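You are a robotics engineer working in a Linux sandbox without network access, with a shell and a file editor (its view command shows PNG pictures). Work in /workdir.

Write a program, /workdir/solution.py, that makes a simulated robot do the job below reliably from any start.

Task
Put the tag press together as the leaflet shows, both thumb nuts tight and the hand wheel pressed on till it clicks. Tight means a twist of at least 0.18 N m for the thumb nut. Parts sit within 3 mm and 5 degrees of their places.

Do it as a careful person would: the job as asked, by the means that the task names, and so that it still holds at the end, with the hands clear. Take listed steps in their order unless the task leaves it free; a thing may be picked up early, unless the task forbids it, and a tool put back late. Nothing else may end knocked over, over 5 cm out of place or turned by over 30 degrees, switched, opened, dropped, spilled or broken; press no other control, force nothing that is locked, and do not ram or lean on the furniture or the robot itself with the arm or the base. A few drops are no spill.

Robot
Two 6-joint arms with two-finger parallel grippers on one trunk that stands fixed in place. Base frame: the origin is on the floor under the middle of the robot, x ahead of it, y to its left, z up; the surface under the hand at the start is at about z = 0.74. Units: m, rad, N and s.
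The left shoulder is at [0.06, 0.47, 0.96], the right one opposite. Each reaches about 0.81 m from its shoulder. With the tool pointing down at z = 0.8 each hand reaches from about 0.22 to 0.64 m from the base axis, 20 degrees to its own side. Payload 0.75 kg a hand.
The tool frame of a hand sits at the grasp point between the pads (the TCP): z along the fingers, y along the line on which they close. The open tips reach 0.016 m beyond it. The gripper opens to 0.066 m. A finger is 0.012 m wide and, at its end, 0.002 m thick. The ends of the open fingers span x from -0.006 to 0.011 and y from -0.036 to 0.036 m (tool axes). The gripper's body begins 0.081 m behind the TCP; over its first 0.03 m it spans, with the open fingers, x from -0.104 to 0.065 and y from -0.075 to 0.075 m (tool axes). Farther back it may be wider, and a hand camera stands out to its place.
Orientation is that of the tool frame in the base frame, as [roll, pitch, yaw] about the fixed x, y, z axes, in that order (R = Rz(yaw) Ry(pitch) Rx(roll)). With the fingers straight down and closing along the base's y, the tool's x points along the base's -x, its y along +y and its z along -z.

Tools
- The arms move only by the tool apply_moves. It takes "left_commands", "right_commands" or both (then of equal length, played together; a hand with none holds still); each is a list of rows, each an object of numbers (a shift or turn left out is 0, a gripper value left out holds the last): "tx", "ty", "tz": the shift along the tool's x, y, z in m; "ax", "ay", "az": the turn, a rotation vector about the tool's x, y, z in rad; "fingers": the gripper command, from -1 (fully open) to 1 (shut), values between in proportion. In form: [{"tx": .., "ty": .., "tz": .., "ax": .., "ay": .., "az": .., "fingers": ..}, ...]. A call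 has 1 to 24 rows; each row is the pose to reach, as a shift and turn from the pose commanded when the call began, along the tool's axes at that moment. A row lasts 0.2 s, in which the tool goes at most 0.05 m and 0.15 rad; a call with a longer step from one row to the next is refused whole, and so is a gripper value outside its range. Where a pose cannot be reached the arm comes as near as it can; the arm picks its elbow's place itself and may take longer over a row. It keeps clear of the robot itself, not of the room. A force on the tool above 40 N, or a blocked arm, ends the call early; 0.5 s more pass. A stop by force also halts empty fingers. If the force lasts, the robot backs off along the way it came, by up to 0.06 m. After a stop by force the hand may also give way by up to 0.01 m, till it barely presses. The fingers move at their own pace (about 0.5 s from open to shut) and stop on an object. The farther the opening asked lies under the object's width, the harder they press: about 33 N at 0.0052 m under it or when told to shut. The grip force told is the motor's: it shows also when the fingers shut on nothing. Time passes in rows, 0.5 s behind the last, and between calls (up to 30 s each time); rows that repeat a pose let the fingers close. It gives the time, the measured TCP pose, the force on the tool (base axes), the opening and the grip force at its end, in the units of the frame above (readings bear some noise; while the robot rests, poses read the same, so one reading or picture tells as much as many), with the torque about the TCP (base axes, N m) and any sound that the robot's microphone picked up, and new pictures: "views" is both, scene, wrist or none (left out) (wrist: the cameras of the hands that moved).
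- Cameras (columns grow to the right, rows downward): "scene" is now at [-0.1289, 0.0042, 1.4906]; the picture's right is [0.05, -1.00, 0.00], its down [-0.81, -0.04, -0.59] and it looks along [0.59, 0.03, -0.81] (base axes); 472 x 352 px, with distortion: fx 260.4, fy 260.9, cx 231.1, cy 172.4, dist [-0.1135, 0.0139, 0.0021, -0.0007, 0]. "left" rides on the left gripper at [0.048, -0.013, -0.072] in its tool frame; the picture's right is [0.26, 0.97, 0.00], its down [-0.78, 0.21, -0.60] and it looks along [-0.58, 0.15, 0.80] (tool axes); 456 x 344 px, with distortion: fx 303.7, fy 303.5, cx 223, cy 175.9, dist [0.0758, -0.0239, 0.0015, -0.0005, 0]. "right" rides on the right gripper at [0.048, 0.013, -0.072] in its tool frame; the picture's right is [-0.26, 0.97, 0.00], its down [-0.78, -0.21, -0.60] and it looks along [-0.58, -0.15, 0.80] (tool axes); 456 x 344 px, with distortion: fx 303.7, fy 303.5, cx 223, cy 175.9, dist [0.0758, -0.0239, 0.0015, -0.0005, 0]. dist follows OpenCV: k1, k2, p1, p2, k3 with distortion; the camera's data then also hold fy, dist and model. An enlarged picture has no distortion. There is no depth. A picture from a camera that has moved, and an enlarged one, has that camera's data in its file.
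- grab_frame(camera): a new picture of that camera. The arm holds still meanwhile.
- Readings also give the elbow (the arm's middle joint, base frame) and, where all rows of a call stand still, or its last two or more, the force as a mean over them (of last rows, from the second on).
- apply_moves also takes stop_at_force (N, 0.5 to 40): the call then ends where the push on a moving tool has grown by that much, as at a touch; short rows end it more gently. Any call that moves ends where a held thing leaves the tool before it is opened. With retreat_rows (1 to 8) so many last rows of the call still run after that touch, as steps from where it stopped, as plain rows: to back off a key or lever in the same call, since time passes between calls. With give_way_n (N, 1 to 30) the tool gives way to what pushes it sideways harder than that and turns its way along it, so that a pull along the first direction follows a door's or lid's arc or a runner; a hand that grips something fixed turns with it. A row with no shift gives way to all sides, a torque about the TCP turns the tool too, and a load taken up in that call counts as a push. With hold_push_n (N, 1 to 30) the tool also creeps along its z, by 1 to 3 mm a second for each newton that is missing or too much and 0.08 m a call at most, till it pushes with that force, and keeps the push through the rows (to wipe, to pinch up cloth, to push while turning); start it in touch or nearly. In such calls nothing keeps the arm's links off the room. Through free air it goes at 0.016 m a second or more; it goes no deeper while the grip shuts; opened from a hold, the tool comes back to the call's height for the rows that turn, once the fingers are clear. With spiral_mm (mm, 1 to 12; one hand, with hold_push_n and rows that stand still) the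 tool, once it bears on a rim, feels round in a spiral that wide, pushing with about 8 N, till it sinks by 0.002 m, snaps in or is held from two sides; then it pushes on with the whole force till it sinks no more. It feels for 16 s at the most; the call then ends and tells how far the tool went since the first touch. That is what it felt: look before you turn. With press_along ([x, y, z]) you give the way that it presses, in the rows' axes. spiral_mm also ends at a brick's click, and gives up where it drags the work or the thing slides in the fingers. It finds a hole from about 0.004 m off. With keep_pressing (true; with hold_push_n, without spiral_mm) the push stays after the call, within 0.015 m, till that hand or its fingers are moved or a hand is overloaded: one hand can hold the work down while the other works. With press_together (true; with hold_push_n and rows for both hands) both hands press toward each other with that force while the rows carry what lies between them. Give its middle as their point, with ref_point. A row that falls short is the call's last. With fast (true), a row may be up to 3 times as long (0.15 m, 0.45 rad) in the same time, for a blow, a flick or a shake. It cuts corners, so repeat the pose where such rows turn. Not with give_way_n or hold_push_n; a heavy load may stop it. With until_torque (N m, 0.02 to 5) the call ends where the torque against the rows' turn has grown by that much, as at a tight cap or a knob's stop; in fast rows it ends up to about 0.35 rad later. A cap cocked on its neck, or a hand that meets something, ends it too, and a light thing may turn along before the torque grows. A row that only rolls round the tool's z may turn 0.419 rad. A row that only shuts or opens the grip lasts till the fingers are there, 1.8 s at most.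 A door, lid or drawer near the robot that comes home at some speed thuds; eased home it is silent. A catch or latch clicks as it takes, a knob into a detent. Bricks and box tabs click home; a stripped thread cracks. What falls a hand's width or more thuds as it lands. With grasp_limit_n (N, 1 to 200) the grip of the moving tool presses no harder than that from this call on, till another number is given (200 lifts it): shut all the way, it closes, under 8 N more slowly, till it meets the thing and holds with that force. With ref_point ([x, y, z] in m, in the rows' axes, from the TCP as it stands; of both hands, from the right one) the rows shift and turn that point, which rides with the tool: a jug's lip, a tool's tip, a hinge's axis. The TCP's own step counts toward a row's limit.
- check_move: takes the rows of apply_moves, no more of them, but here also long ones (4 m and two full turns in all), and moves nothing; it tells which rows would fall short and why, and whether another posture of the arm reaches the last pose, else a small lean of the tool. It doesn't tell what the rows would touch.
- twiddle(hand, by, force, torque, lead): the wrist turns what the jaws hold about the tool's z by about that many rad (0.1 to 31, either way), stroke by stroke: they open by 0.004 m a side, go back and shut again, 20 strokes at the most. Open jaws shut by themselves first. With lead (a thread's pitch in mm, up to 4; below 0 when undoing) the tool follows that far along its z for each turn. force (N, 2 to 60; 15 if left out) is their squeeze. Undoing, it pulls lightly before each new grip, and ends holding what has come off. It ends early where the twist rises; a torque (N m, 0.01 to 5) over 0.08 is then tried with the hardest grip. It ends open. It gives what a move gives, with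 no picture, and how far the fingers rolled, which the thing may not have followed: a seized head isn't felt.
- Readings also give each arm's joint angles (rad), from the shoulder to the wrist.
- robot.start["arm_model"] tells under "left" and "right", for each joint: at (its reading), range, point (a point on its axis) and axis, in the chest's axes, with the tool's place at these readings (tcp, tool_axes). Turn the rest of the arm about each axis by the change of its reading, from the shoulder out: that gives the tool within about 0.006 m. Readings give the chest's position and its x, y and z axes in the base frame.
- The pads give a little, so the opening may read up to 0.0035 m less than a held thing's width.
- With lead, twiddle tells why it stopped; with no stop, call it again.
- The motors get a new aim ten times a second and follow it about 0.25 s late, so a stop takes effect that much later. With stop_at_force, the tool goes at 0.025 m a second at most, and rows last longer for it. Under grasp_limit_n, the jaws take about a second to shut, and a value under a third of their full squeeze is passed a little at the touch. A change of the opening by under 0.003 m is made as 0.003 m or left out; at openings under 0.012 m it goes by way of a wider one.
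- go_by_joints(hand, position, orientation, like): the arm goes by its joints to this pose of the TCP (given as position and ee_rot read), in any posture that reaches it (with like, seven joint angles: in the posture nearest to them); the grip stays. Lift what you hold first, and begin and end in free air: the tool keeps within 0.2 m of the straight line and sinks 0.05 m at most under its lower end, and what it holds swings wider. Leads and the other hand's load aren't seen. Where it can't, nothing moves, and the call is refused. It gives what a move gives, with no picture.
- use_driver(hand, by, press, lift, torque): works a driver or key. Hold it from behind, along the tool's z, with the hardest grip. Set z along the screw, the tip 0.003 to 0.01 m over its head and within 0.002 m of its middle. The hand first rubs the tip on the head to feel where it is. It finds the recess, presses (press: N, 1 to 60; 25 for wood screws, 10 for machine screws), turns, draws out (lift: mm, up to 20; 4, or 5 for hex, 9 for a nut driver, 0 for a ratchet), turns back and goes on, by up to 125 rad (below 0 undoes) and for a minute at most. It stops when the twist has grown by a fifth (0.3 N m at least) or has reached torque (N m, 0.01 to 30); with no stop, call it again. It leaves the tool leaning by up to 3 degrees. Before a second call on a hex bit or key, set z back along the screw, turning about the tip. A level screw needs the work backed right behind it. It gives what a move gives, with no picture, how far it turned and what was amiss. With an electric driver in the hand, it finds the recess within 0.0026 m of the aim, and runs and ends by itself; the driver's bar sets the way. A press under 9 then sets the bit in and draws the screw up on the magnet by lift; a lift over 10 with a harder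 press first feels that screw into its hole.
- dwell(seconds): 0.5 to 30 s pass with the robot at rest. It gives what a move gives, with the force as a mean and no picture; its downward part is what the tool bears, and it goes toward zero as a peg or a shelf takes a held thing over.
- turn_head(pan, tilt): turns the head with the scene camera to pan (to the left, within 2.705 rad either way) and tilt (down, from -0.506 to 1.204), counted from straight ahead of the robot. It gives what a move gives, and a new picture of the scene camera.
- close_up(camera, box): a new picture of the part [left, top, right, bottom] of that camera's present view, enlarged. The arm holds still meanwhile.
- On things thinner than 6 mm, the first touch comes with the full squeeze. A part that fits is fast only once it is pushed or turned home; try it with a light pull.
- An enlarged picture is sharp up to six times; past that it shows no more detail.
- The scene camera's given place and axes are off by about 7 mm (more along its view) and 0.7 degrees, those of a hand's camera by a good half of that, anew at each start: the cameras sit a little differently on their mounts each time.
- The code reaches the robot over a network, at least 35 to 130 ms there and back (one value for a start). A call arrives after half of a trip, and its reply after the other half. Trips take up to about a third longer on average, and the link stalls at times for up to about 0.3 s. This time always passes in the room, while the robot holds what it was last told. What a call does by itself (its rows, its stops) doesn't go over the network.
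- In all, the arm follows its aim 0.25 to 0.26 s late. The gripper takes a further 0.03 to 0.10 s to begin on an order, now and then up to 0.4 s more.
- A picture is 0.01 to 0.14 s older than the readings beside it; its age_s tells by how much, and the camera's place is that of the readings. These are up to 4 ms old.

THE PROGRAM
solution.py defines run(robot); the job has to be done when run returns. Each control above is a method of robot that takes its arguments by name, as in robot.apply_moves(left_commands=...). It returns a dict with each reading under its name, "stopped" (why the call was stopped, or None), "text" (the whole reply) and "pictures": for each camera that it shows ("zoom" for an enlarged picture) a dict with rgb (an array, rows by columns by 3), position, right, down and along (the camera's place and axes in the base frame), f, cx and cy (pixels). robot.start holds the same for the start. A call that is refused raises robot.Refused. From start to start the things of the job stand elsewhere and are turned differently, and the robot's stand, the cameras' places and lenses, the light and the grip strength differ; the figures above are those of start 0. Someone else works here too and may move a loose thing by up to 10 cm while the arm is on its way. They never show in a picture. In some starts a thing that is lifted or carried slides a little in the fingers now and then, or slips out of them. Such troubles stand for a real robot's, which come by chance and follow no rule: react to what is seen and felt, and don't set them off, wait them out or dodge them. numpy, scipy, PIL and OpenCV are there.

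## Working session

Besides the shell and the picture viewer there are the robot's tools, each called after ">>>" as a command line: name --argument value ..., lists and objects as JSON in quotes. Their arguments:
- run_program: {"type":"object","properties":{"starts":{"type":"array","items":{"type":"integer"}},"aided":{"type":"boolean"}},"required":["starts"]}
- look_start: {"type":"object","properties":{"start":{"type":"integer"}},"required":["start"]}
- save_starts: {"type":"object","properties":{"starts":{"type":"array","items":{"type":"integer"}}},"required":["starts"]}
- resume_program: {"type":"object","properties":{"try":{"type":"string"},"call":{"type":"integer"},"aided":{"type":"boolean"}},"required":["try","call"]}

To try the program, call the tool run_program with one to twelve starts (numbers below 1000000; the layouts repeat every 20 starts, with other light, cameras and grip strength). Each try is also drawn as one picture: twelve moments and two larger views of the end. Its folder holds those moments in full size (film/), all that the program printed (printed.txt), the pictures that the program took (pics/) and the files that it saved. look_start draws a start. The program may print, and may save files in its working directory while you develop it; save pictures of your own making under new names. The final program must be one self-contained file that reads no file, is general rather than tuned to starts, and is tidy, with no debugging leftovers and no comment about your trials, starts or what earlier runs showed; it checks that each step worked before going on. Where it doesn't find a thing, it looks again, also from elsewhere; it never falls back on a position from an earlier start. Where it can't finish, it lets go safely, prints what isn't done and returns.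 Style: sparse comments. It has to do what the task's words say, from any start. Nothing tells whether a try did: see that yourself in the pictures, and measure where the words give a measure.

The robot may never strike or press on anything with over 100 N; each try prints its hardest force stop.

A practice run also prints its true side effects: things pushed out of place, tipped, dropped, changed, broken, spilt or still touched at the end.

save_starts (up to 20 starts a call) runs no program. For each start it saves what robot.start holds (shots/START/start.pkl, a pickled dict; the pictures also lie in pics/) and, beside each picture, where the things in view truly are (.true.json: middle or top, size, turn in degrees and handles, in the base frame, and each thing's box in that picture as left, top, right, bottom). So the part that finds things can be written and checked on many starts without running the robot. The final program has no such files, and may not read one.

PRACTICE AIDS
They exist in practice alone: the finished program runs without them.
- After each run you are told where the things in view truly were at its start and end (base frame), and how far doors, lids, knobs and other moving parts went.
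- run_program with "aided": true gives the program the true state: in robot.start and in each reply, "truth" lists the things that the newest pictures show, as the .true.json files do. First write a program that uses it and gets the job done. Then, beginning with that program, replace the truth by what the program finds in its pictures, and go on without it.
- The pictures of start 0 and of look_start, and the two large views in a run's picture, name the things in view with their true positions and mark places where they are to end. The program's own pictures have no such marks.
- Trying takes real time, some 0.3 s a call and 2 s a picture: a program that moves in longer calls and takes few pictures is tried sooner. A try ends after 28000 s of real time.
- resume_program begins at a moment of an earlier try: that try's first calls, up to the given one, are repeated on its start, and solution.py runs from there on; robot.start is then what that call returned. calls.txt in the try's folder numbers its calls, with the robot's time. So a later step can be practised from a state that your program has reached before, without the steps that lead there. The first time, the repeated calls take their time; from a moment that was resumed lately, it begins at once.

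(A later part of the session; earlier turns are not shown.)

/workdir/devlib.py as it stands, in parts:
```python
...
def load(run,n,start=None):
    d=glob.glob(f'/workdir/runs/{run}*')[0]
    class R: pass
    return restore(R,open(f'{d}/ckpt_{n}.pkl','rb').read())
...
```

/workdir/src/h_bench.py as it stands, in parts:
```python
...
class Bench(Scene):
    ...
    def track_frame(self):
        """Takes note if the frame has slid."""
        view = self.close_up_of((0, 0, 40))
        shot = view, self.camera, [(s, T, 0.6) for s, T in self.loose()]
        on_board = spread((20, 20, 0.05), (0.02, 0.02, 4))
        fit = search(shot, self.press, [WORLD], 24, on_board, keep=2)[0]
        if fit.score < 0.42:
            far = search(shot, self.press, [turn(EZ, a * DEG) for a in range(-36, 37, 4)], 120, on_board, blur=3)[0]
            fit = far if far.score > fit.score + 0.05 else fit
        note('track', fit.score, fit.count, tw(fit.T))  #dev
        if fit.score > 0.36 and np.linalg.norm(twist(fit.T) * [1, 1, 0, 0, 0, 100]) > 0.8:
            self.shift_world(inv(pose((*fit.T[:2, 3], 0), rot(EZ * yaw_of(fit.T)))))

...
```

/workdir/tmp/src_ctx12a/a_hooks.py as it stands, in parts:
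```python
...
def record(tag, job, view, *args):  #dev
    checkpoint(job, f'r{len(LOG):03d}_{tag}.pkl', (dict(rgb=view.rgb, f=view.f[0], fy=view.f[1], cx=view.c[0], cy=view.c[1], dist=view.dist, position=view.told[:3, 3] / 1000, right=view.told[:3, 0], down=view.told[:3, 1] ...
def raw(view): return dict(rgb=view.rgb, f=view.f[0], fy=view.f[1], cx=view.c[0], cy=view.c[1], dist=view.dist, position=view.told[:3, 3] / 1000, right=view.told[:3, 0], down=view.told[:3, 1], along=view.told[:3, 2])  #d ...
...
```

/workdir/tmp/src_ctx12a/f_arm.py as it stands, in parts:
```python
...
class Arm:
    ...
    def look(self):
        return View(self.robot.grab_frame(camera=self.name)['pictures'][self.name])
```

>>> run_program --starts '[64,65,68,69,70,71,72,74,75,76]'

```text
start 64: the program ran to its end; ended at 1383 s after 730 calls; force stops 0; side effects: none; picture: runs/056_start64/film.png
truly, at the start (base frame, m): forked bearing middle [0.349, 0.288, 0.772], turned 71.0 degrees; brass pressure block middle [0.522, -0.224, 0.755], turned -96.0 degrees; forked bearing middle [0.349, 0.131, 0.772], turned 94.0 degrees; brass pressure block middle [0.399, -0.225, 0.755], turned 161.0 degrees; black roller middle [0.415, 0.215, 0.76], turned 0.0 degrees; steel roller middle [0.475, 0.204, 0.76], turned 1.0 degrees; press bed plate middle [0.54, 0.222, 0.76], turned 0.0 degrees; press bridge middle [0.538, -0.12, 0.76], turned -90.0 degrees; thumb nut middle [0.464, -0.16, 0.754], turned -47.0 degrees; thumb nut middle [0.385, -0.132, 0.754], turned -127.0 degrees; hand wheel middle [0.315, 0.033, 0.76], turned 44.0 degrees; tag press frame middle [0.45, 0.04, 0.807], turned -90.0 degrees; tag press board middle [0.44, 0.04, 0.748], turned -90.0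 degrees; tag press leaflet middle [0.727, 0.013, 0.873], turned -93.0 degrees
truly, at the end (base frame, m): forked bearing middle [0.454, 0.076, 0.796], turned -93.0 degrees; brass pressure block middle [0.454, 0.076, 0.835], turned 87.0 degrees; black roller middle [0.452, 0.034, 0.785], turned -3.0 degrees; steel roller middle [0.451, 0.023, 0.821], turned -3.0 degrees; press bed plate middle [0.451, 0.033, 0.803], turned 87.0 degrees; press bridge middle [0.451, 0.034, 0.85], turned -93.0 degrees; thumb nut middle [0.469, -0.011, 0.862], turned -171.0 degrees; thumb nut middle [0.433, 0.077, 0.862], turned 148.0 degrees; hand wheel middle [0.447, -0.044, 0.821], turned -3.0 degrees
A thumb nut is tight, at 0.35 N m.
A thumb nut is tight, at 0.35 N m.
The press is assembled.

start 65: the program ran to its end; ended at 1441 s after 758 calls; force stops 0; side effects: none; picture: runs/056_start65/film.png
truly, at the start (base frame, m): forked bearing middle [0.295, 0.165, 0.772], turned -90.0 degrees; brass pressure block middle [0.283, -0.211, 0.755], turned -2.0 degrees; forked bearing middle [0.295, 0.225, 0.772], turned -90.0 degrees; brass pressure block middle [0.328, -0.097, 0.755], turned 156.0 degrees; black roller middle [0.365, 0.215, 0.76], turned 0.0 degrees; steel roller middle [0.425, 0.204, 0.76], turned 1.0 degrees; press bed plate middle [0.49, 0.222, 0.76], turned 0.0 degrees; press bridge middle [0.488, -0.12, 0.76], turned -90.0 degrees; thumb nut middle [0.266, 0.039, 0.754], turned 17.0 degrees; thumb nut middle [0.375, -0.11, 0.754], turned 21.0 degrees; hand wheel middle [0.388, -0.201, 0.76], turned 91.0 degrees; tag press frame middle [0.4, 0.04, 0.807], turned -90.0 degrees; tag press board middle [0.39, 0.04, 0.748], turned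 -90.0 degrees; tag press leaflet middle [0.671, 0.042, 0.873], turned -93.0 degrees
truly, at the end (base frame, m): forked bearing middle [0.401, -0.006, 0.796], turned 89.0 degrees; brass pressure block middle [0.401, -0.006, 0.835], turned 89.0 degrees; forked bearing middle [0.402, 0.081, 0.796], turned -91.0 degrees; brass pressure block middle [0.402, 0.081, 0.835], turned -91.0 degrees; black roller middle [0.401, 0.037, 0.785], turned -1.0 degrees; steel roller middle [0.401, 0.028, 0.821], turned 168.0 degrees; press bed plate middle [0.402, 0.037, 0.803], turned -91.0 degrees; press bridge middle [0.401, 0.038, 0.85], turned -91.0 degrees; thumb nut middle [0.382, 0.081, 0.862], turned -30.0 degrees; thumb nut middle [0.421, -0.006, 0.862], turned -170.0 degrees; hand wheel middle [0.4, -0.04, 0.821], turned -1.0 degrees; tea towel middle [0.593, 0.477, 0.762], its own corners [[0.729, 0.491, 0.741], [0.609, 0.539, 0.741], [0.466, 0.393, 0.741], [0.573, 0.53, 0.77]], 20% lying open
Trying again: the fingers missed the brass block
A thumb nut is tight, at 0.42 N m.
A thumb nut is tight, at 0.35 N m.
The press is assembled.

start 68: the program ran to its end; ended at 1262 s after 688 calls; force stops 0; side effects: none; picture: runs/056_start68/film.png
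truly, at the start (base frame, m): forked bearing middle [0.333, 0.159, 0.772], turned -175.0 degrees; brass pressure block middle [0.321, 0.038, 0.755], turned 50.0 degrees; forked bearing middle [0.337, 0.208, 0.772], turned 59.0 degrees; brass pressure block middle [0.367, -0.13, 0.755], turned -55.0 degrees; black roller middle [0.415, 0.265, 0.76], turned 0.0 degrees; steel roller middle [0.475, 0.254, 0.76], turned 1.0 degrees; press bed plate middle [0.54, 0.272, 0.76], turned 0.0 degrees; press bridge middle [0.538, -0.07, 0.76], turned -90.0 degrees; thumb nut middle [0.376, -0.052, 0.754], turned 143.0 degrees; thumb nut middle [0.443, -0.027, 0.754], turned 69.0 degrees; hand wheel middle [0.483, -0.211, 0.757], turned 142.0 degrees; tag press frame middle [0.45, 0.09, 0.807], turned -90.0 degrees; tag press board middle [0.44, 0.09, 0.748], turned -90.0 degrees; tag press leaflet middle [0.728, 0.074, 0.873], turned -83.0 degrees
truly, at the end (base frame, m): forked bearing middle [0.45, 0.049, 0.796], turned -90.0 degrees; brass pressure block middle [0.449, 0.135, 0.835], turned -90.0 degrees; forked bearing middle [0.45, 0.135, 0.796], turned -90.0 degrees; brass pressure block middle [0.45, 0.049, 0.835], turned 90.0 degrees; black roller middle [0.45, 0.092, 0.785], turned 0.0 degrees; steel roller middle [0.45, 0.082, 0.821], turned 176.0 degrees; press bed plate middle [0.45, 0.092, 0.803], turned 90.0 degrees; press bridge middle [0.449, 0.092, 0.85], turned -91.0 degrees; thumb nut middle [0.429, 0.135, 0.862], turned 119.0 degrees; thumb nut middle [0.47, 0.049, 0.862], turned -3.0 degrees; hand wheel middle [0.451, 0.015, 0.821], turned -180.0 degrees; tag press frame middle [0.45, 0.092, 0.807], turned -90.0 degrees
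A thumb nut is tight, at 0.35 N m.
A thumb nut is tight, at 0.34 N m.
The press is assembled.

start 69: the program ran to its end; ended at 1484 s after 758 calls; force stops 0; side effects: none; picture: runs/056_start69/film.png
truly, at the start (base frame, m): forked bearing middle [0.345, 0.165, 0.772], turned -90.0 degrees; brass pressure block middle [0.467, -0.238, 0.755], turned 84.0 degrees; forked bearing middle [0.359, 0.238, 0.772], turned -143.0 degrees; brass pressure block middle [0.305, -0.187, 0.755], turned 0.0 degrees; black roller middle [0.415, 0.215, 0.76], turned 0.0 degrees; steel roller middle [0.475, 0.205, 0.76], turned 1.0 degrees; press bed plate middle [0.54, 0.222, 0.76], turned 0.0 degrees; press bridge middle [0.538, -0.12, 0.76], turned -90.0 degrees; thumb nut middle [0.319, -0.092, 0.754], turned 10.0 degrees; thumb nut middle [0.326, -0.024, 0.754], turned -76.0 degrees; hand wheel middle [0.431, -0.118, 0.76], turned 159.0 degrees; tag press frame middle [0.45, 0.04, 0.807], turned -90.0 degrees; tag press board middle [0.44, 0.04, 0.748], turned -90.0 degrees; tag press leaflet middle [0.723, 0.068, 0.873], turned -86.0 degrees
truly, at the end (base frame, m): forked bearing middle [0.452, 0.081, 0.796], turned 89.0 degrees; brass pressure block middle [0.449, -0.005, 0.835], turned -92.0 degrees; forked bearing middle [0.45, -0.006, 0.796], turned 89.0 degrees; brass pressure block middle [0.452, 0.081, 0.835], turned 89.0 degrees; black roller middle [0.451, 0.038, 0.785], turned -1.0 degrees; steel roller middle [0.451, 0.028, 0.821], turned -1.0 degrees; press bed plate middle [0.451, 0.037, 0.803], turned -91.0 degrees; press bridge middle [0.452, 0.038, 0.85], turned -92.0 degrees; thumb nut middle [0.47, -0.006, 0.862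], turned 31.0 degrees; thumb nut middle [0.432, 0.081, 0.862], turned -130.0 degrees; hand wheel middle [0.449, -0.04, 0.821], turned -2.0 degrees
Trying again: the thumb nut is not where it was seen
A thumb nut is tight, at 0.36 N m.
A thumb nut is tight, at 0.36 N m.
The press is assembled.

start 70: the program ran to its end; ended at 1487 s after 782 calls; force stops 0; side effects: none; picture: runs/056_start70/film.png
truly, at the start (base frame, m): forked bearing middle [0.332, 0.185, 0.772], turned 167.0 degrees; brass pressure block middle [0.306, -0.198, 0.755], turned 1.0 degrees; forked bearing middle [0.345, 0.225, 0.772], turned -90.0 degrees; brass pressure block middle [0.313, 0.086, 0.755], turned 167.0 degrees; black roller middle [0.415, 0.215, 0.76], turned 0.0 degrees; steel roller middle [0.475, 0.205, 0.76], turned 1.0 degrees; press bed plate middle [0.54, 0.222, 0.76], turned 0.0 degrees; press bridge middle [0.538, -0.12, 0.76], turned -90.0 degrees; thumb nut middle [0.371, -0.088, 0.754], turned 144.0 degrees; thumb nut middle [0.467, -0.167, 0.754], turned 163.0 degrees; hand wheel middle [0.391, -0.206, 0.76], turned -57.0 degrees; tag press frame middle [0.45, 0.04, 0.807], turned -90.0 degrees; tag press board middle [0.44, 0.04, 0.748], turned -90.0 degrees; tag press leaflet middle [0.716, 0.018, 0.873], turned -91.0 degrees; tea towel middle [0.643, 0.477, 0.762], its own corners [[0.779, 0.491, 0.741], [0.659, 0.539, 0.741], [0.516, 0.393, 0.741], [0.623, 0.531, 0.77]], 20% lying open
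truly, at the end (base frame, m): forked bearing middle [0.448, 0.085, 0.796], turned 90.0 degrees; brass pressure block middle [0.447, -0.002, 0.835], turned 90.0 degrees; forked bearing middle [0.448, -0.002, 0.796], turned 90.0 degrees; brass pressure block middle [0.448, 0.084, 0.835], turned 90.0 degrees; black roller middle [0.448, 0.041, 0.785], turned 0.0 degrees; steel roller middle [0.448, 0.032, 0.821], turned 0.0 degrees; press bed plate middle [0.447, 0.041, 0.803], turned -90.0 degrees; press bridge middle [0.448, 0.041, 0.85], turned -89.0 degrees; thumb nut middle [0.428, 0.084, 0.862], turned 135.0 degrees; thumb nut middle [0.467, -0.002, 0.862], turned 80.0 degrees; hand wheel middle [0.447, -0.036, 0.821], turned 180.0 degrees; tea towel middle [0.643, 0.477, 0.762], its own corners [[0.779, 0.491, 0.741], [0.659, 0.539, 0.741], [0.516, 0.393, 0.741], [0.623, 0.531, 0.77]], 20% lying open
Trying again: the steel roller has moved
A thumb nut is tight, at 0.34 N m.
A thumb nut is tight, at 0.42 N m.
The press is assembled.

start 71: the program ran to its end; ended at 1419 s after 763 calls; force stops 0; side effects: none; picture: runs/056_start71/film.png
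truly, at the start (base frame, m): forked bearing middle [0.357, 0.156, 0.772], turned 149.0 degrees; brass pressure block middle [0.315, -0.036, 0.755], turned -46.0 degrees; forked bearing middle [0.339, 0.268, 0.772], turned -119.0 degrees; brass pressure block middle [0.307, 0.18, 0.755], turned -9.0 degrees; black roller middle [0.415, 0.215, 0.76], turned -1.0 degrees; steel roller middle [0.475, 0.204, 0.76], turned 1.0 degrees; press bed plate middle [0.54, 0.222, 0.76], turned 0.0 degrees; press bridge middle [0.538, -0.12, 0.76], turned -90.0 degrees; thumb nut middle [0.341, -0.096, 0.754], turned -146.0 degrees; thumb nut middle [0.423, -0.094, 0.754], turned 25.0 degrees; hand wheel middle [0.337, -0.238, 0.76], turned 120.0 degrees; tag press frame middle [0.45, 0.04, 0.807], turned -90.0 degrees; tag press board middle [0.44, 0.04, 0.748], turned -90.0 degrees; tea towel middle [0.643, 0.477, 0.762], its own corners [[0.779, 0.491, 0.741], [0.659, 0.539, 0.741], [0.516, 0.393, 0.741], [0.623, 0.53, 0.77]], 20% lying open; tag press leaflet middle [0.735, 0.047, 0.873], turned -83.0 degrees
truly, at the end (base frame, m): forked bearing middle [0.45, 0.082, 0.796], turned 92.0 degrees; brass pressure block middle [0.451, 0.082, 0.835], turned -89.0 degrees; forked bearing middle [0.453, -0.004, 0.796], turned 92.0 degrees; brass pressure block middle [0.453, -0.004, 0.835], turned -88.0 degrees; black roller middle [0.452, 0.04, 0.785], turned 2.0 degrees; steel roller middle [0.452, 0.029, 0.821], turned 2.0 degrees; press bed plate middle [0.451, 0.039, 0.803], turned 92.0 degrees; press bridge middle [0.451, 0.04, 0.85], turned -88.0 degrees; thumb nut middle [0.431, 0.081, 0.862], turned -175.0 degrees; thumb nut middle [0.473, -0.004, 0.862], turned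 -97.0 degrees; hand wheel middle [0.454, -0.039, 0.821], turned -179.0 degrees; tea towel middle [0.643, 0.477, 0.762], its own corners [[0.779, 0.491, 0.741], [0.659, 0.539, 0.741], [0.516, 0.393, 0.741], [0.623, 0.53, 0.77]], 20% lying open
A thumb nut is tight, at 0.34 N m.
A thumb nut is tight, at 0.34 N m.
The press is assembled.

start 72: the program ran to its end; ended at 1295 s after 706 calls; force stops 0; side effects: none; picture: runs/056_start72/film.png
truly, at the start (base frame, m): forked bearing middle [0.361, 0.171, 0.772], turned -37.0 degrees; brass pressure block middle [0.329, 0.047, 0.755], turned 63.0 degrees; forked bearing middle [0.337, 0.241, 0.772], turned 109.0 degrees; brass pressure block middle [0.309, -0.089, 0.755], turned 58.0 degrees; black roller middle [0.415, 0.215, 0.76], turned -1.0 degrees; steel roller middle [0.475, 0.204, 0.76], turned 1.0 degrees; press bed plate middle [0.54, 0.222, 0.76], turned 0.0 degrees; press bridge middle [0.538, -0.12, 0.76], turned -90.0 degrees; thumb nut middle [0.531, -0.208, 0.754], turned 39.0 degrees; thumb nut middle [0.387, -0.096, 0.754], turned -28.0 degrees; hand wheel middle [0.412, -0.161, 0.76], turned -172.0 degrees; tag press frame middle [0.45, 0.04, 0.807], turned -90.0 degrees; tag press board middle [0.44, 0.04, 0.748], turned -90.0 degrees; tag press leaflet middle [0.715, 0.04, 0.873], turned -89.0 degrees
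truly, at the end (base frame, m): forked bearing middle [0.45, 0.084, 0.796], turned 90.0 degrees; brass pressure block middle [0.45, 0.084, 0.835], turned 90.0 degrees; forked bearing middle [0.45, -0.002, 0.796], turned -90.0 degrees; brass pressure block middle [0.449, -0.002, 0.835], turned -90.0 degrees; black roller middle [0.449, 0.041, 0.785], turned 0.0 degrees; steel roller middle [0.45, 0.031, 0.821], turned 0.0 degrees; press bed plate middle [0.45, 0.04, 0.803], turned 90.0 degrees; press bridge middle [0.45, 0.04, 0.85], turned -89.0 degrees; thumb nut middle [0.469, -0.002, 0.862], turned -17.0 degrees; thumb nut middle [0.429, 0.084, 0.862], turned -77.0 degrees; hand wheel middle [0.45, -0.037, 0.821], turned 0.0 degrees
A thumb nut is tight, at 0.37 N m.
A thumb nut is tight, at 0.35 N m.
The press is assembled.

start 74: the program ran to its end; ended at 1370 s after 697 calls; force stops 0; side effects: none; picture: runs/056_start74/film.png
truly, at the start (base frame, m): forked bearing middle [0.362, 0.072, 0.772], turned -58.0 degrees; brass pressure block middle [0.296, -0.224, 0.755], turned 107.0 degrees; forked bearing middle [0.345, 0.125, 0.772], turned -90.0 degrees; brass pressure block middle [0.466, -0.182, 0.755], turned 114.0 degrees; black roller middle [0.415, 0.115, 0.76], turned 0.0 degrees; steel roller middle [0.475, 0.104, 0.76], turned 1.0 degrees; press bed plate middle [0.54, 0.122, 0.76], turned 0.0 degrees; press bridge middle [0.538, -0.22, 0.76], turned -90.0 degrees; thumb nut middle [0.343, -0.308, 0.754], turned -168.0 degrees; thumb nut middle [0.312, -0.122, 0.754], turned -89.0 degrees; hand wheel middle [0.411, -0.311, 0.76], turned 6.0 degrees; tag press frame middle [0.45, -0.06, 0.807], turned -90.0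 degrees; tag press board middle [0.44, -0.06, 0.748], turned -90.0 degrees; tea towel middle [0.643, 0.377, 0.762], its own corners [[0.779, 0.391, 0.741], [0.659, 0.439, 0.741], [0.516, 0.293, 0.741], [0.623, 0.43, 0.77]], 20% lying open; tag press leaflet middle [0.713, -0.071, 0.873], turned -94.0 degrees
truly, at the end (base frame, m): forked bearing middle [0.448, -0.101, 0.796], turned -92.0 degrees; forked bearing middle [0.451, -0.014, 0.796], turned 88.0 degrees; brass pressure block middle [0.451, -0.014, 0.835], turned 88.0 degrees; black roller middle [0.45, -0.057, 0.785], turned -2.0 degrees; steel roller middle [0.449, -0.067, 0.821], turned -2.0 degrees; press bed plate middle [0.45, -0.058, 0.803], turned 88.0 degrees; press bridge middle [0.449, -0.059, 0.85], turned -92.0 degrees; thumb nut middle [0.431, -0.014, 0.862], turned -5.0 degrees; thumb nut middle [0.468, -0.101, 0.862], turned -29.0 degrees; hand wheel middle [0.447, -0.135, 0.821], turned 178.0 degrees; tea towel middle [0.643, 0.377, 0.762], its own corners [[0.779, 0.391, 0.741], [0.659, 0.439, 0.741], [0.516, 0.293, 0.741], [0.623, 0.43, 0.77]], 20% lying open
Trying again: the thumb nut is not where it was seen
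A thumb nut is tight, at 0.34 N m.
A thumb nut is tight, at 0.38 N m.
The press is assembled.

start 75: the program ran to its end; ended at 1347 s after 713 calls; force stops 0; side effects: none; picture: runs/056_start75/film.png
truly, at the start (base frame, m): forked bearing middle [0.367, 0.159, 0.772], turned 59.0 degrees; brass pressure block middle [0.301, 0.06, 0.755], turned 175.0 degrees; forked bearing middle [0.342, 0.207, 0.772], turned 8.0 degrees; brass pressure block middle [0.351, -0.176, 0.755], turned 93.0 degrees; black roller middle [0.415, 0.215, 0.76], turned 0.0 degrees; steel roller middle [0.475, 0.205, 0.76], turned 1.0 degrees; press bed plate middle [0.54, 0.222, 0.76], turned 0.0 degrees; press bridge middle [0.538, -0.12, 0.76], turned -90.0 degrees; thumb nut middle [0.567, -0.214, 0.754], turned 80.0 degrees; thumb nut middle [0.325, -0.229, 0.754], turned -117.0 degrees; hand wheel middle [0.352, -0.117, 0.76], turned -158.0 degrees; tag press frame middle [0.45, 0.04, 0.807], turned -90.0 degrees; tag press board middle [0.44, 0.04, 0.748], turned -90.0 degrees
truly, at the end (base frame, m): forked bearing middle [0.455, 0.078, 0.796], turned -91.0 degrees; brass pressure block middle [0.455, 0.078, 0.835], turned 89.0 degrees; forked bearing middle [0.453, -0.008, 0.796], turned -91.0 degrees; brass pressure block middle [0.453, -0.008, 0.835], turned -91.0 degrees; black roller middle [0.454, 0.036, 0.785], turned -1.0 degrees; steel roller middle [0.454, 0.026, 0.821], turned -1.0 degrees; press bed plate middle [0.455, 0.035, 0.803], turned -91.0 degrees; press bridge middle [0.454, 0.036, 0.85], turned -91.0 degrees; thumb nut middle [0.435, 0.078, 0.862], turned 152.0 degrees; thumb nut middle [0.473, -0.008, 0.862],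 turned 129.0 degrees; hand wheel middle [0.453, -0.042, 0.821], turned -2.0 degrees; tea towel middle [0.643, 0.477, 0.762], its own corners [[0.779, 0.491, 0.741], [0.659, 0.539, 0.741], [0.516, 0.393, 0.741], [0.623, 0.531, 0.77]], 20% lying open
A thumb nut is tight, at 0.47 N m.
A thumb nut is tight, at 0.38 N m.
The press is assembled.

start 76: the program ran to its end; ended at 1498 s after 800 calls; force stops 0; side effects: none; picture: runs/056_start76/film.png
truly, at the start (base frame, m): forked bearing middle [0.345, 0.065, 0.772], turned -90.0 degrees; brass pressure block middle [0.31, -0.009, 0.755], turned 13.0 degrees; forked bearing middle [0.34, 0.16, 0.772], turned -103.0 degrees; brass pressure block middle [0.382, -0.224, 0.755], turned -52.0 degrees; black roller middle [0.415, 0.115, 0.76], turned -1.0 degrees; steel roller middle [0.475, 0.104, 0.76], turned 1.0 degrees; press bed plate middle [0.54, 0.122, 0.76], turned 0.0 degrees; press bridge middle [0.538, -0.22, 0.76], turned -90.0 degrees; thumb nut middle [0.323, -0.128, 0.754], turned -84.0 degrees; thumb nut middle [0.287, -0.326, 0.751], turned 30.0 degrees; hand wheel middle [0.455, -0.256, 0.76], turned 158.0 degrees; tag press frame middle [0.45, -0.06, 0.807], turned -90.0 degrees; tag press board middle [0.44, -0.06, 0.748], turned -90.0 degrees
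truly, at the end (base frame, m): forked bearing middle [0.446, -0.096, 0.796], turned -93.0 degrees; brass pressure block middle [0.451, -0.01, 0.835], turned -94.0 degrees; forked bearing middle [0.451, -0.01, 0.796], turned 87.0 degrees; brass pressure block middle [0.446, -0.096, 0.835], turned -93.0 degrees; black roller middle [0.448, -0.053, 0.785], turned 177.0 degrees; steel roller middle [0.448, -0.063, 0.821], turned -4.0 degrees; press bed plate middle [0.449, -0.053, 0.803], turned 87.0 degrees; press bridge middle [0.449, -0.052, 0.85], turned 87.0 degrees; thumb nut middle [0.466, -0.097, 0.862], turned -120.0 degrees; thumb nut middle [0.431, -0.009, 0.862], turned 160.0 degrees; hand wheel middle [0.443, -0.13, 0.821], turned -4.0 degrees; tea towel middle [0.643, 0.377, 0.762], its own corners [[0.779, 0.391, 0.741], [0.659, 0.439, 0.741], [0.516, 0.293, 0.741], [0.623, 0.43, 0.77]], 20% lying open
A thumb nut is tight, at 0.34 N m.
A thumb nut is tight, at 0.47 N m.
Trying again: the fingers missed the hand wheel
The press is assembled.
```

```bash
cd /workdir; ls runs/056_start64 runs/056_start64/film; ls runs/056_start64/pics | wc -l; ls runs/056_start64/pics | tail -8; cat runs/056_start65/printed.txt; head -5 runs/056_start65/calls.txt | cut -c1-200; grep -il "snap" runs/056_*/calls.txt
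```

```text
runs/056_start64:
calls.txt
film
film.png
pics
printed.txt
solution.py

runs/056_start64/film:
00_0s.png
01_52s.png
02_103s.png
03_147s.png
04_215s.png
05_333s.png
06_467s.png
07_719s.png
08_844s.png
09_986s.png
10_1215s.png
11_1383s.png
364
754_right.json
754_right.png
757_right.json
757_right.png
762_right.json
762_right.png
764_left.json
764_left.png
Trying again: the fingers missed the brass block
A thumb nut is tight, at 0.42 N m.
A thumb nut is tight, at 0.35 N m.
The press is assembled.
1 1.2 s apply_moves
2 3.2 s apply_moves
3 4.3 s apply_moves
4 7.4 s apply_moves
5 8.5 s turn_head
```

View /workdir/runs/056_start64/film.png

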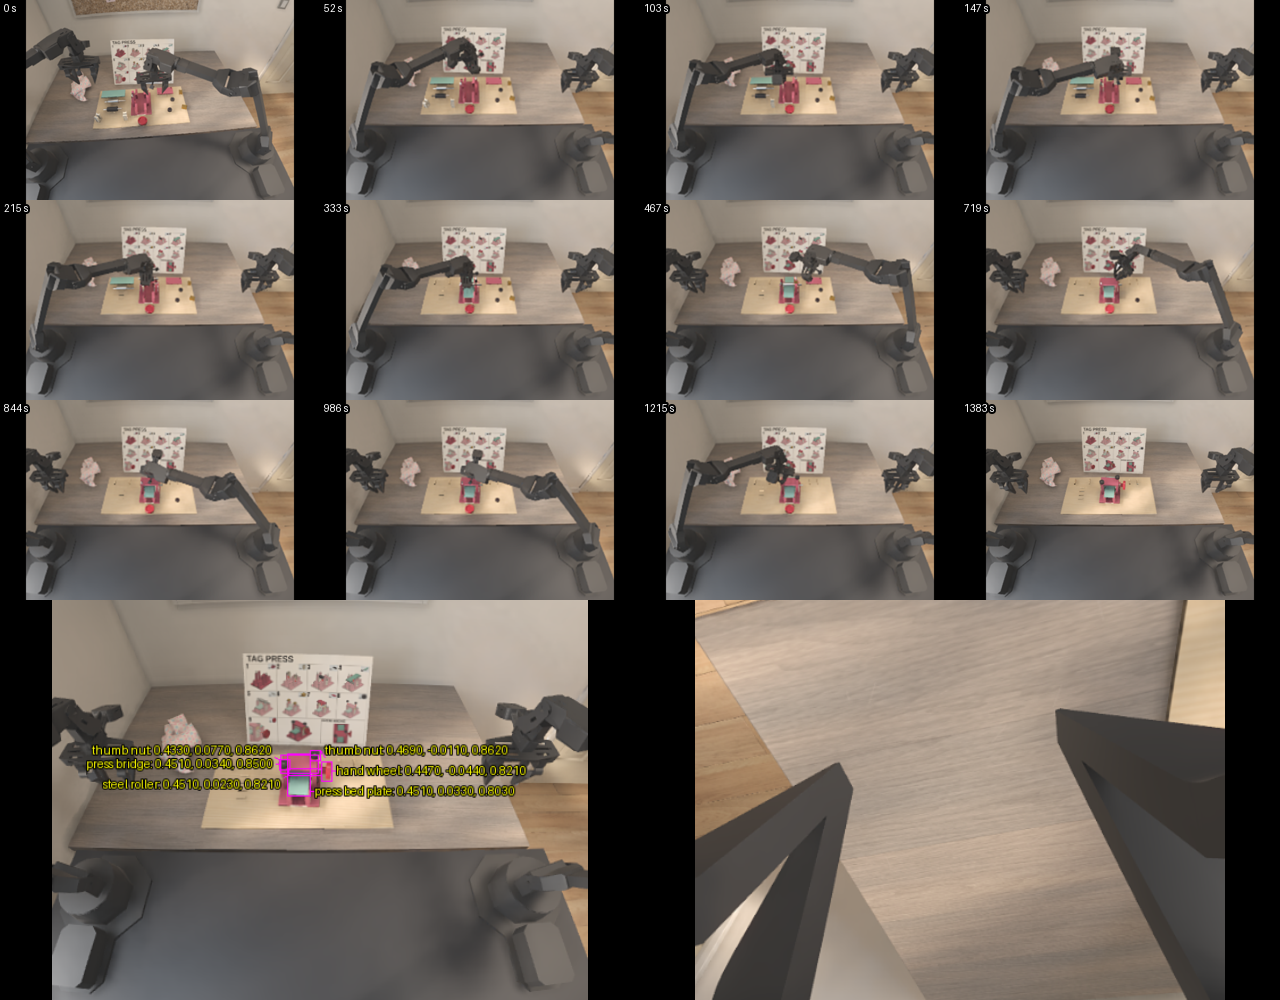

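```bash
cd /workdir && python3 - <<'E'
import glob, cv2, numpy as np, json
rows=[]
for s in (64,74):
    fs=sorted(glob.glob(f'runs/056_start{s}/pics/*_right.png'), key=lambda f:int(f.split('/')[-1].split('_')[0]))
    ims=[]
    for f in fs[-7:-1:2]:
        im=cv2.imread(f); im=(255*(im/255.)**0.7).astype(np.uint8); cv2.putText(im,f'{s} '+f.split('/')[-1],(4,16),0,.5,(0,255,255)); ims.append(im)
    rows.append(np.hstack(ims))
cv2.imwrite('tmp/a.png',np.vstack(rows))
E
```

```text
(no output)
```

View /workdir/tmp/a.png

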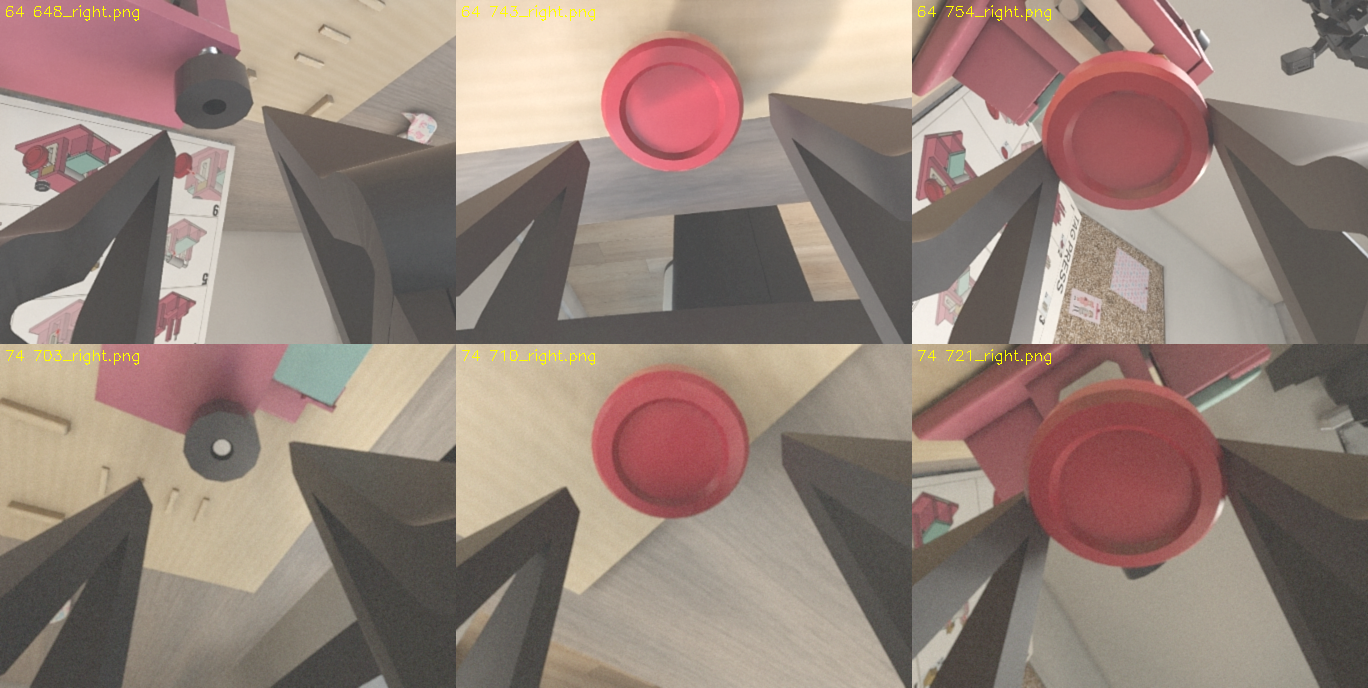

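```bash
cd /workdir && cat > sheet.py <<'E'
import glob, cv2, numpy as np, json, sys
# sheet.py RUNDIR t0 t1 [cams] -> tmp/a.png
d,t0,t1=sys.argv[1],float(sys.argv[2]),float(sys.argv[3]); cams=sys.argv[4].split(',') if len(sys.argv)>4 else ['left','right','scene','zoom']
out=sys.argv[5] if len(sys.argv)>5 else 'tmp/a.png'
fs=sorted(glob.glob(f'{d}/pics/*.png'), key=lambda f:int(f.split('/')[-1].split('_')[0]))
calls=[l.split() for l in open(f'{d}/calls.txt')]
pt=[float(c[1]) for c in calls if c[3] in('grab_frame','close_up','turn_head')]
fs=[f for f in fs if not f.split('/')[-1].startswith('000')]
print(len(pt),len(fs))
sel=[(t,f) for t,f in zip(pt,fs) if t0<=t<=t1 and f.split('_')[-1][:-4] in cams]
sel=sel[::max(1,(len(sel)+19)//20)]
ims=[]
for t,f in sel:
    im=cv2.resize(cv2.imread(f),(274,206),interpolation=cv2.INTER_AREA); im=(255*(im/255.)**0.75).astype(np.uint8); cv2.putText(im,f'{t:.0f}s '+f.split('/')[-1][:-4],(4,14),0,.45,(0,255,255)); ims.append(im)
while len(ims)%5: ims.append(0*ims[0])
cv2.imwrite(out,np.vstack([np.hstack(ims[i:i+5]) for i in range(0,len(ims),5)]))
E
python3 sheet.py runs/056_start64 440 690 right tmp/a.png; python3 sheet.py runs/056_start74 440 700 right tmp/b.png
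```

```text
179 179
183 183
```

View /workdir/tmp/a.png

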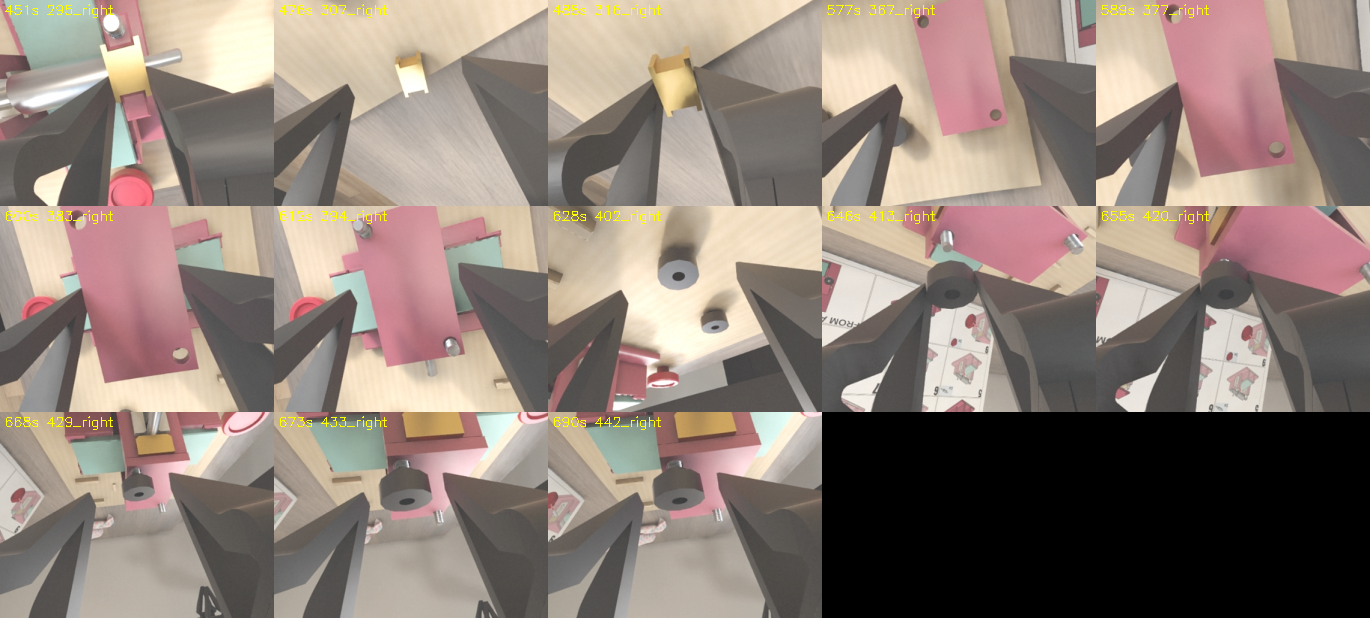

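View /workdir/tmp/b.png

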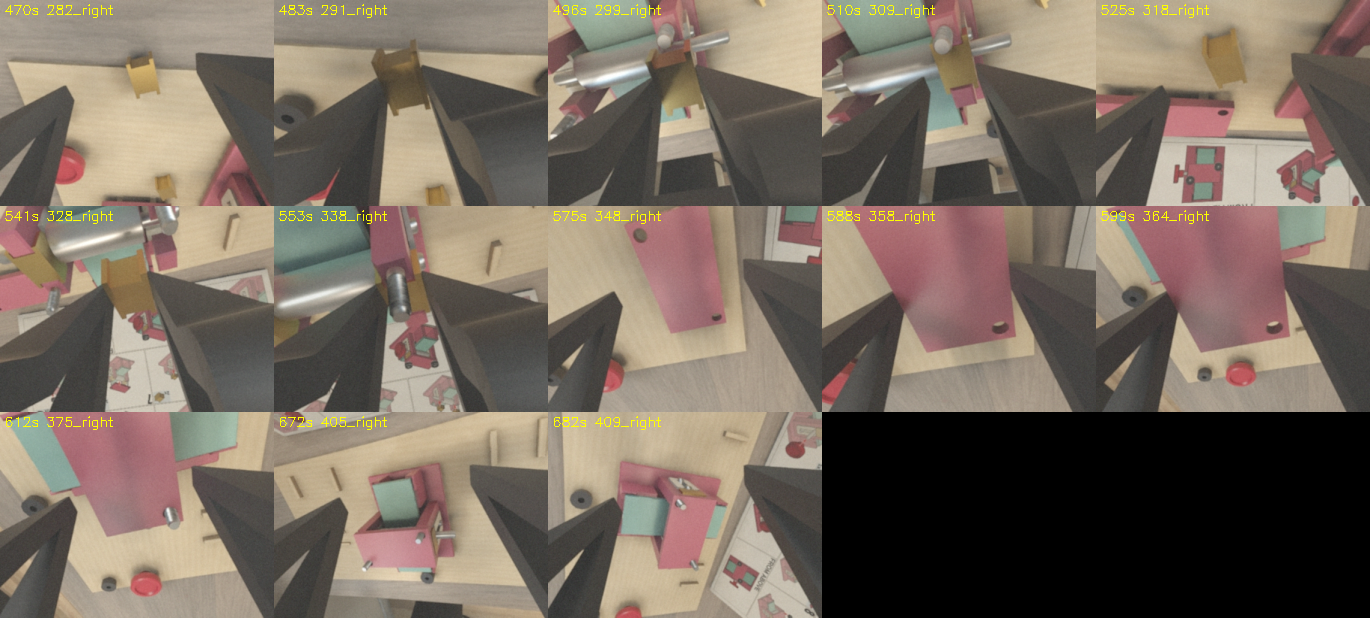

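```bash
cd /workdir && for s in 65 69 70 74 76; do echo -n "$s: "; grep "turn_head" runs/056_start$s/calls.txt | awk '{printf "%s ", $2}'; echo -n " | "; grep "close_up" runs/056_start$s/calls.txt | awk '{printf "%d\n", $2/10}' | uniq | tr '\n' ' '; echo; done
```

```text
65: 8.5  | 0 6 12 14 19 22 26 28 33 34 41 46 48 49 54 56 59 61 62 66 70 72 76 77 80 101 108 135 
69: 8.5  | 0 2 7 13 14 19 21 26 27 31 32 40 44 48 49 56 57 62 64 65 66 72 73 76 99 103 138 
70: 8.5  | 0 6 13 14 19 22 26 27 31 32 33 34 44 45 51 52 56 57 62 64 68 69 72 113 114 119 140 
74: 8.9  | 0 6 11 14 20 23 27 33 34 39 41 45 46 51 52 56 57 61 62 63 64 70 71 75 96 100 128 
76: 8.8  | 0 5 10 14 19 23 28 36 37 42 44 47 49 53 54 63 64 69 70 74 95 98 126 129 134 135 
```

```bash
cd /workdir && python3 - <<'E'
import glob, cv2, numpy as np
def pics(s):
    d=f'runs/056_start{s}'
    fs=sorted(glob.glob(f'{d}/pics/*.png'), key=lambda f:int(f.split('/')[-1].split('_')[0]))
    fs=[f for f in fs if not f.split('/')[-1].startswith('000')]
    pt=[float(l.split()[1]) for l in open(f'{d}/calls.txt') if l.split()[3] in('grab_frame','close_up','turn_head')]
    return list(zip(pt,fs))
rows=[]
for s in (65,76,69,74,70):
    P=pics(s)
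    # the retry = a burst of >=5 zooms after t=30
    t=[a for a,f in P]; z=[i for i,(a,f) in enumerate(P) if 'zoom' in f and a>30]
    bursts=[i for i in z if all(j in z or 'scene' in P[j][1] for j in range(i,min(i+5,len(P)))) and i-1 not in z]
    print(s,[(round(P[i][0])) for i in bursts])
    i=bursts[0]
    w=[(a,f) for a,f in P[:i] if 'left' in f or 'right' in f][-3:]+[(a,f) for a,f in P[i:] if 'left' in f or 'right' in f][:2]
    ims=[]
    for a,f in w:
        im=cv2.resize(cv2.imread(f),(274,206),interpolation=cv2.INTER_AREA); im=(255*(im/255.)**0.75).astype(np.uint8); cv2.putText(im,f'{s}: {a:.0f}s '+f.split('/')[-1][:-4],(4,14),0,.45,(0,255,255)); ims.append(im)
    rows.append(np.hstack(ims))
cv2.imwrite('tmp/a.png',np.vstack(rows))
E
```

```text
65 [486]
76 [1292]
69 [652]
74 [639]
70 [339]
```

View /workdir/tmp/a.png

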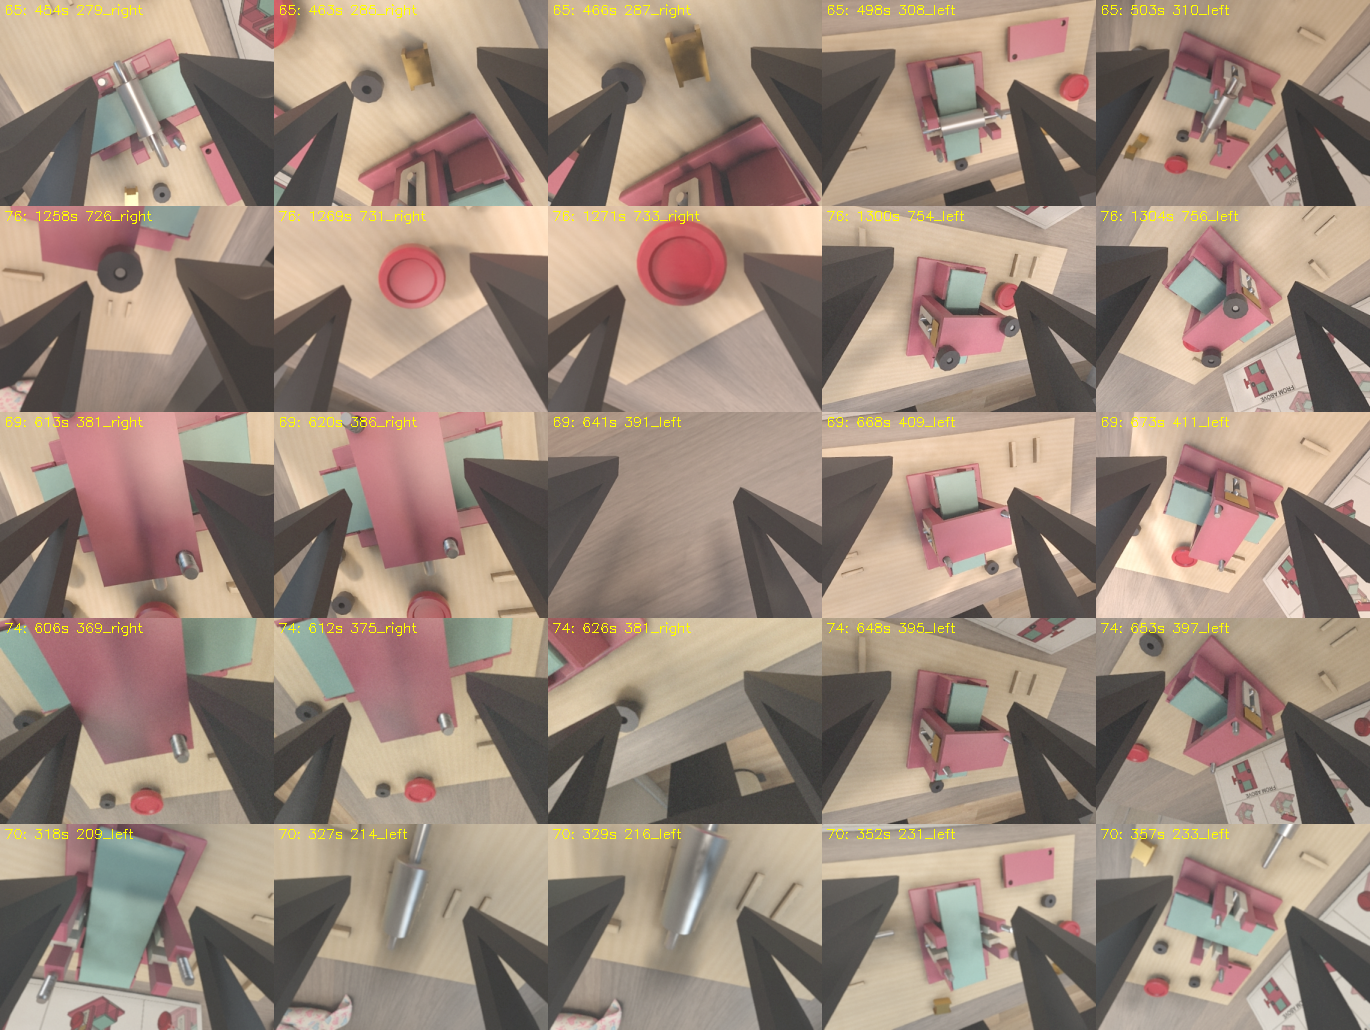

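```bash
cd /workdir && python3 - <<'E'
import glob, cv2, numpy as np
def pics(s):
    d=f'runs/056_start{s}'
    fs=sorted(glob.glob(f'{d}/pics/*.png'), key=lambda f:int(f.split('/')[-1].split('_')[0]))
    fs=[f for f in fs if not f.split('/')[-1].startswith('000')]
    pt=[float(l.split()[1]) for l in open(f'{d}/calls.txt') if l.split()[3] in('grab_frame','close_up','turn_head')]
    return list(zip(pt,fs))
cols=[]
for s in (65,76,69,74):
    sc=[(a,f) for a,f in pics(s) if 'scene' in f]
    print(s,[(a,f.split('/')[-1]) for a,f in sc])
    first=sc[0]; later=[x for x in sc if x[0]>30][:1] or [first]
    ims=[]
    for a,f in [first]+later:
        im=cv2.imread(f)[90:230,120:360]; im=cv2.resize(im,None,fx=1.45,fy=1.45,interpolation=cv2.INTER_CUBIC); cv2.putText(im,f'{s}: {a:.0f}s',(4,14),0,.45,(0,255,255)); ims.append(im)
    cols.append(np.vstack(ims))
cv2.imwrite('tmp/a.png',np.hstack(cols))
E
grep -n "def take\b\|def grasp\|def fetch" src/j_steps.py
```

```text
65 [(8.5, '006_scene.png')]
76 [(8.8, '006_scene.png')]
69 [(8.5, '006_scene.png')]
74 [(8.9, '006_scene.png')]
26:    def fetch(self, kind):
79:    def grasp(self, move):
```

View /workdir/tmp/a.png

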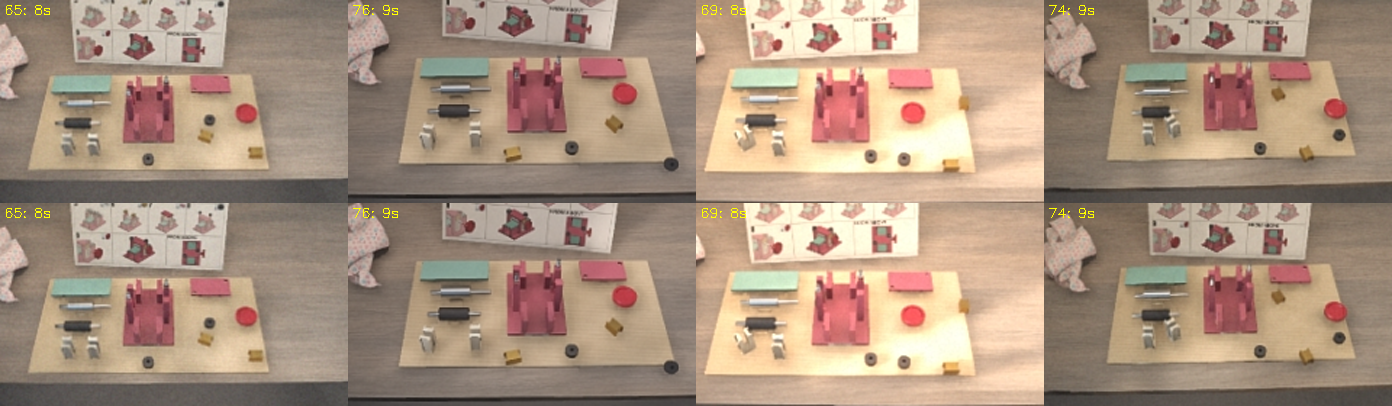

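```bash
cd /workdir && python3 - <<'E'
import glob, cv2, numpy as np, json
def pics(s):
    d=f'runs/056_start{s}'
    fs=sorted(glob.glob(f'{d}/pics/*.png'), key=lambda f:int(f.split('/')[-1].split('_')[0]))
    fs=[f for f in fs if not f.split('/')[-1].startswith('000')]
    pt=[float(l.split()[1]) for l in open(f'{d}/calls.txt') if l.split()[3] in('grab_frame','close_up','turn_head')]
    return list(zip(pt,fs))
def top(files):
    # plan view at z=.755 from the close-ups
    X,Y=np.meshgrid(np.linspace(.62,.2,252),np.linspace(.3,-.42,432),indexing='ij'); P=np.dstack([X,Y,0*X+.755]); out=np.zeros((252,432,3),np.uint8)
    for f in files:
        c=json.load(open(f[:-4]+'.json')); im=cv2.GaussianBlur(cv2.imread(f),(0,0),1); d=P-c['position']; z=d@c['along']
        u=(d@c['right']/z*c['f']+c['cx']).astype(np.float32); v=(d@c['down']/z*c['f']+c['cy']).astype(np.float32)
        ok=(u>0)&(v>0)&(u<im.shape[1]-1)&(v<im.shape[0]-1); out[ok]=cv2.remap(im,u,v,1)[ok]
    return out
cols=[]
for s,t in ((65,486),(76,1292),(74,639)):
    P=pics(s)
    a=top([f for x,f in P if 'zoom' in f and x<30][1:]); b=top([f for x,f in P if 'zoom' in f and t-2<x<t+8 and json.load(open(f[:-4]+'.json'))['position'][2]>1.3])
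    cv2.putText(a,f'{s} start',(4,14),0,.45,(0,255,255)); cv2.putText(b,f'{s} {t}s',(4,14),0,.45,(0,255,255))
    cols.append(np.vstack([a,b]))
cv2.imwrite('tmp/a.png',np.hstack(cols))
E
```

```text
(no output)
```

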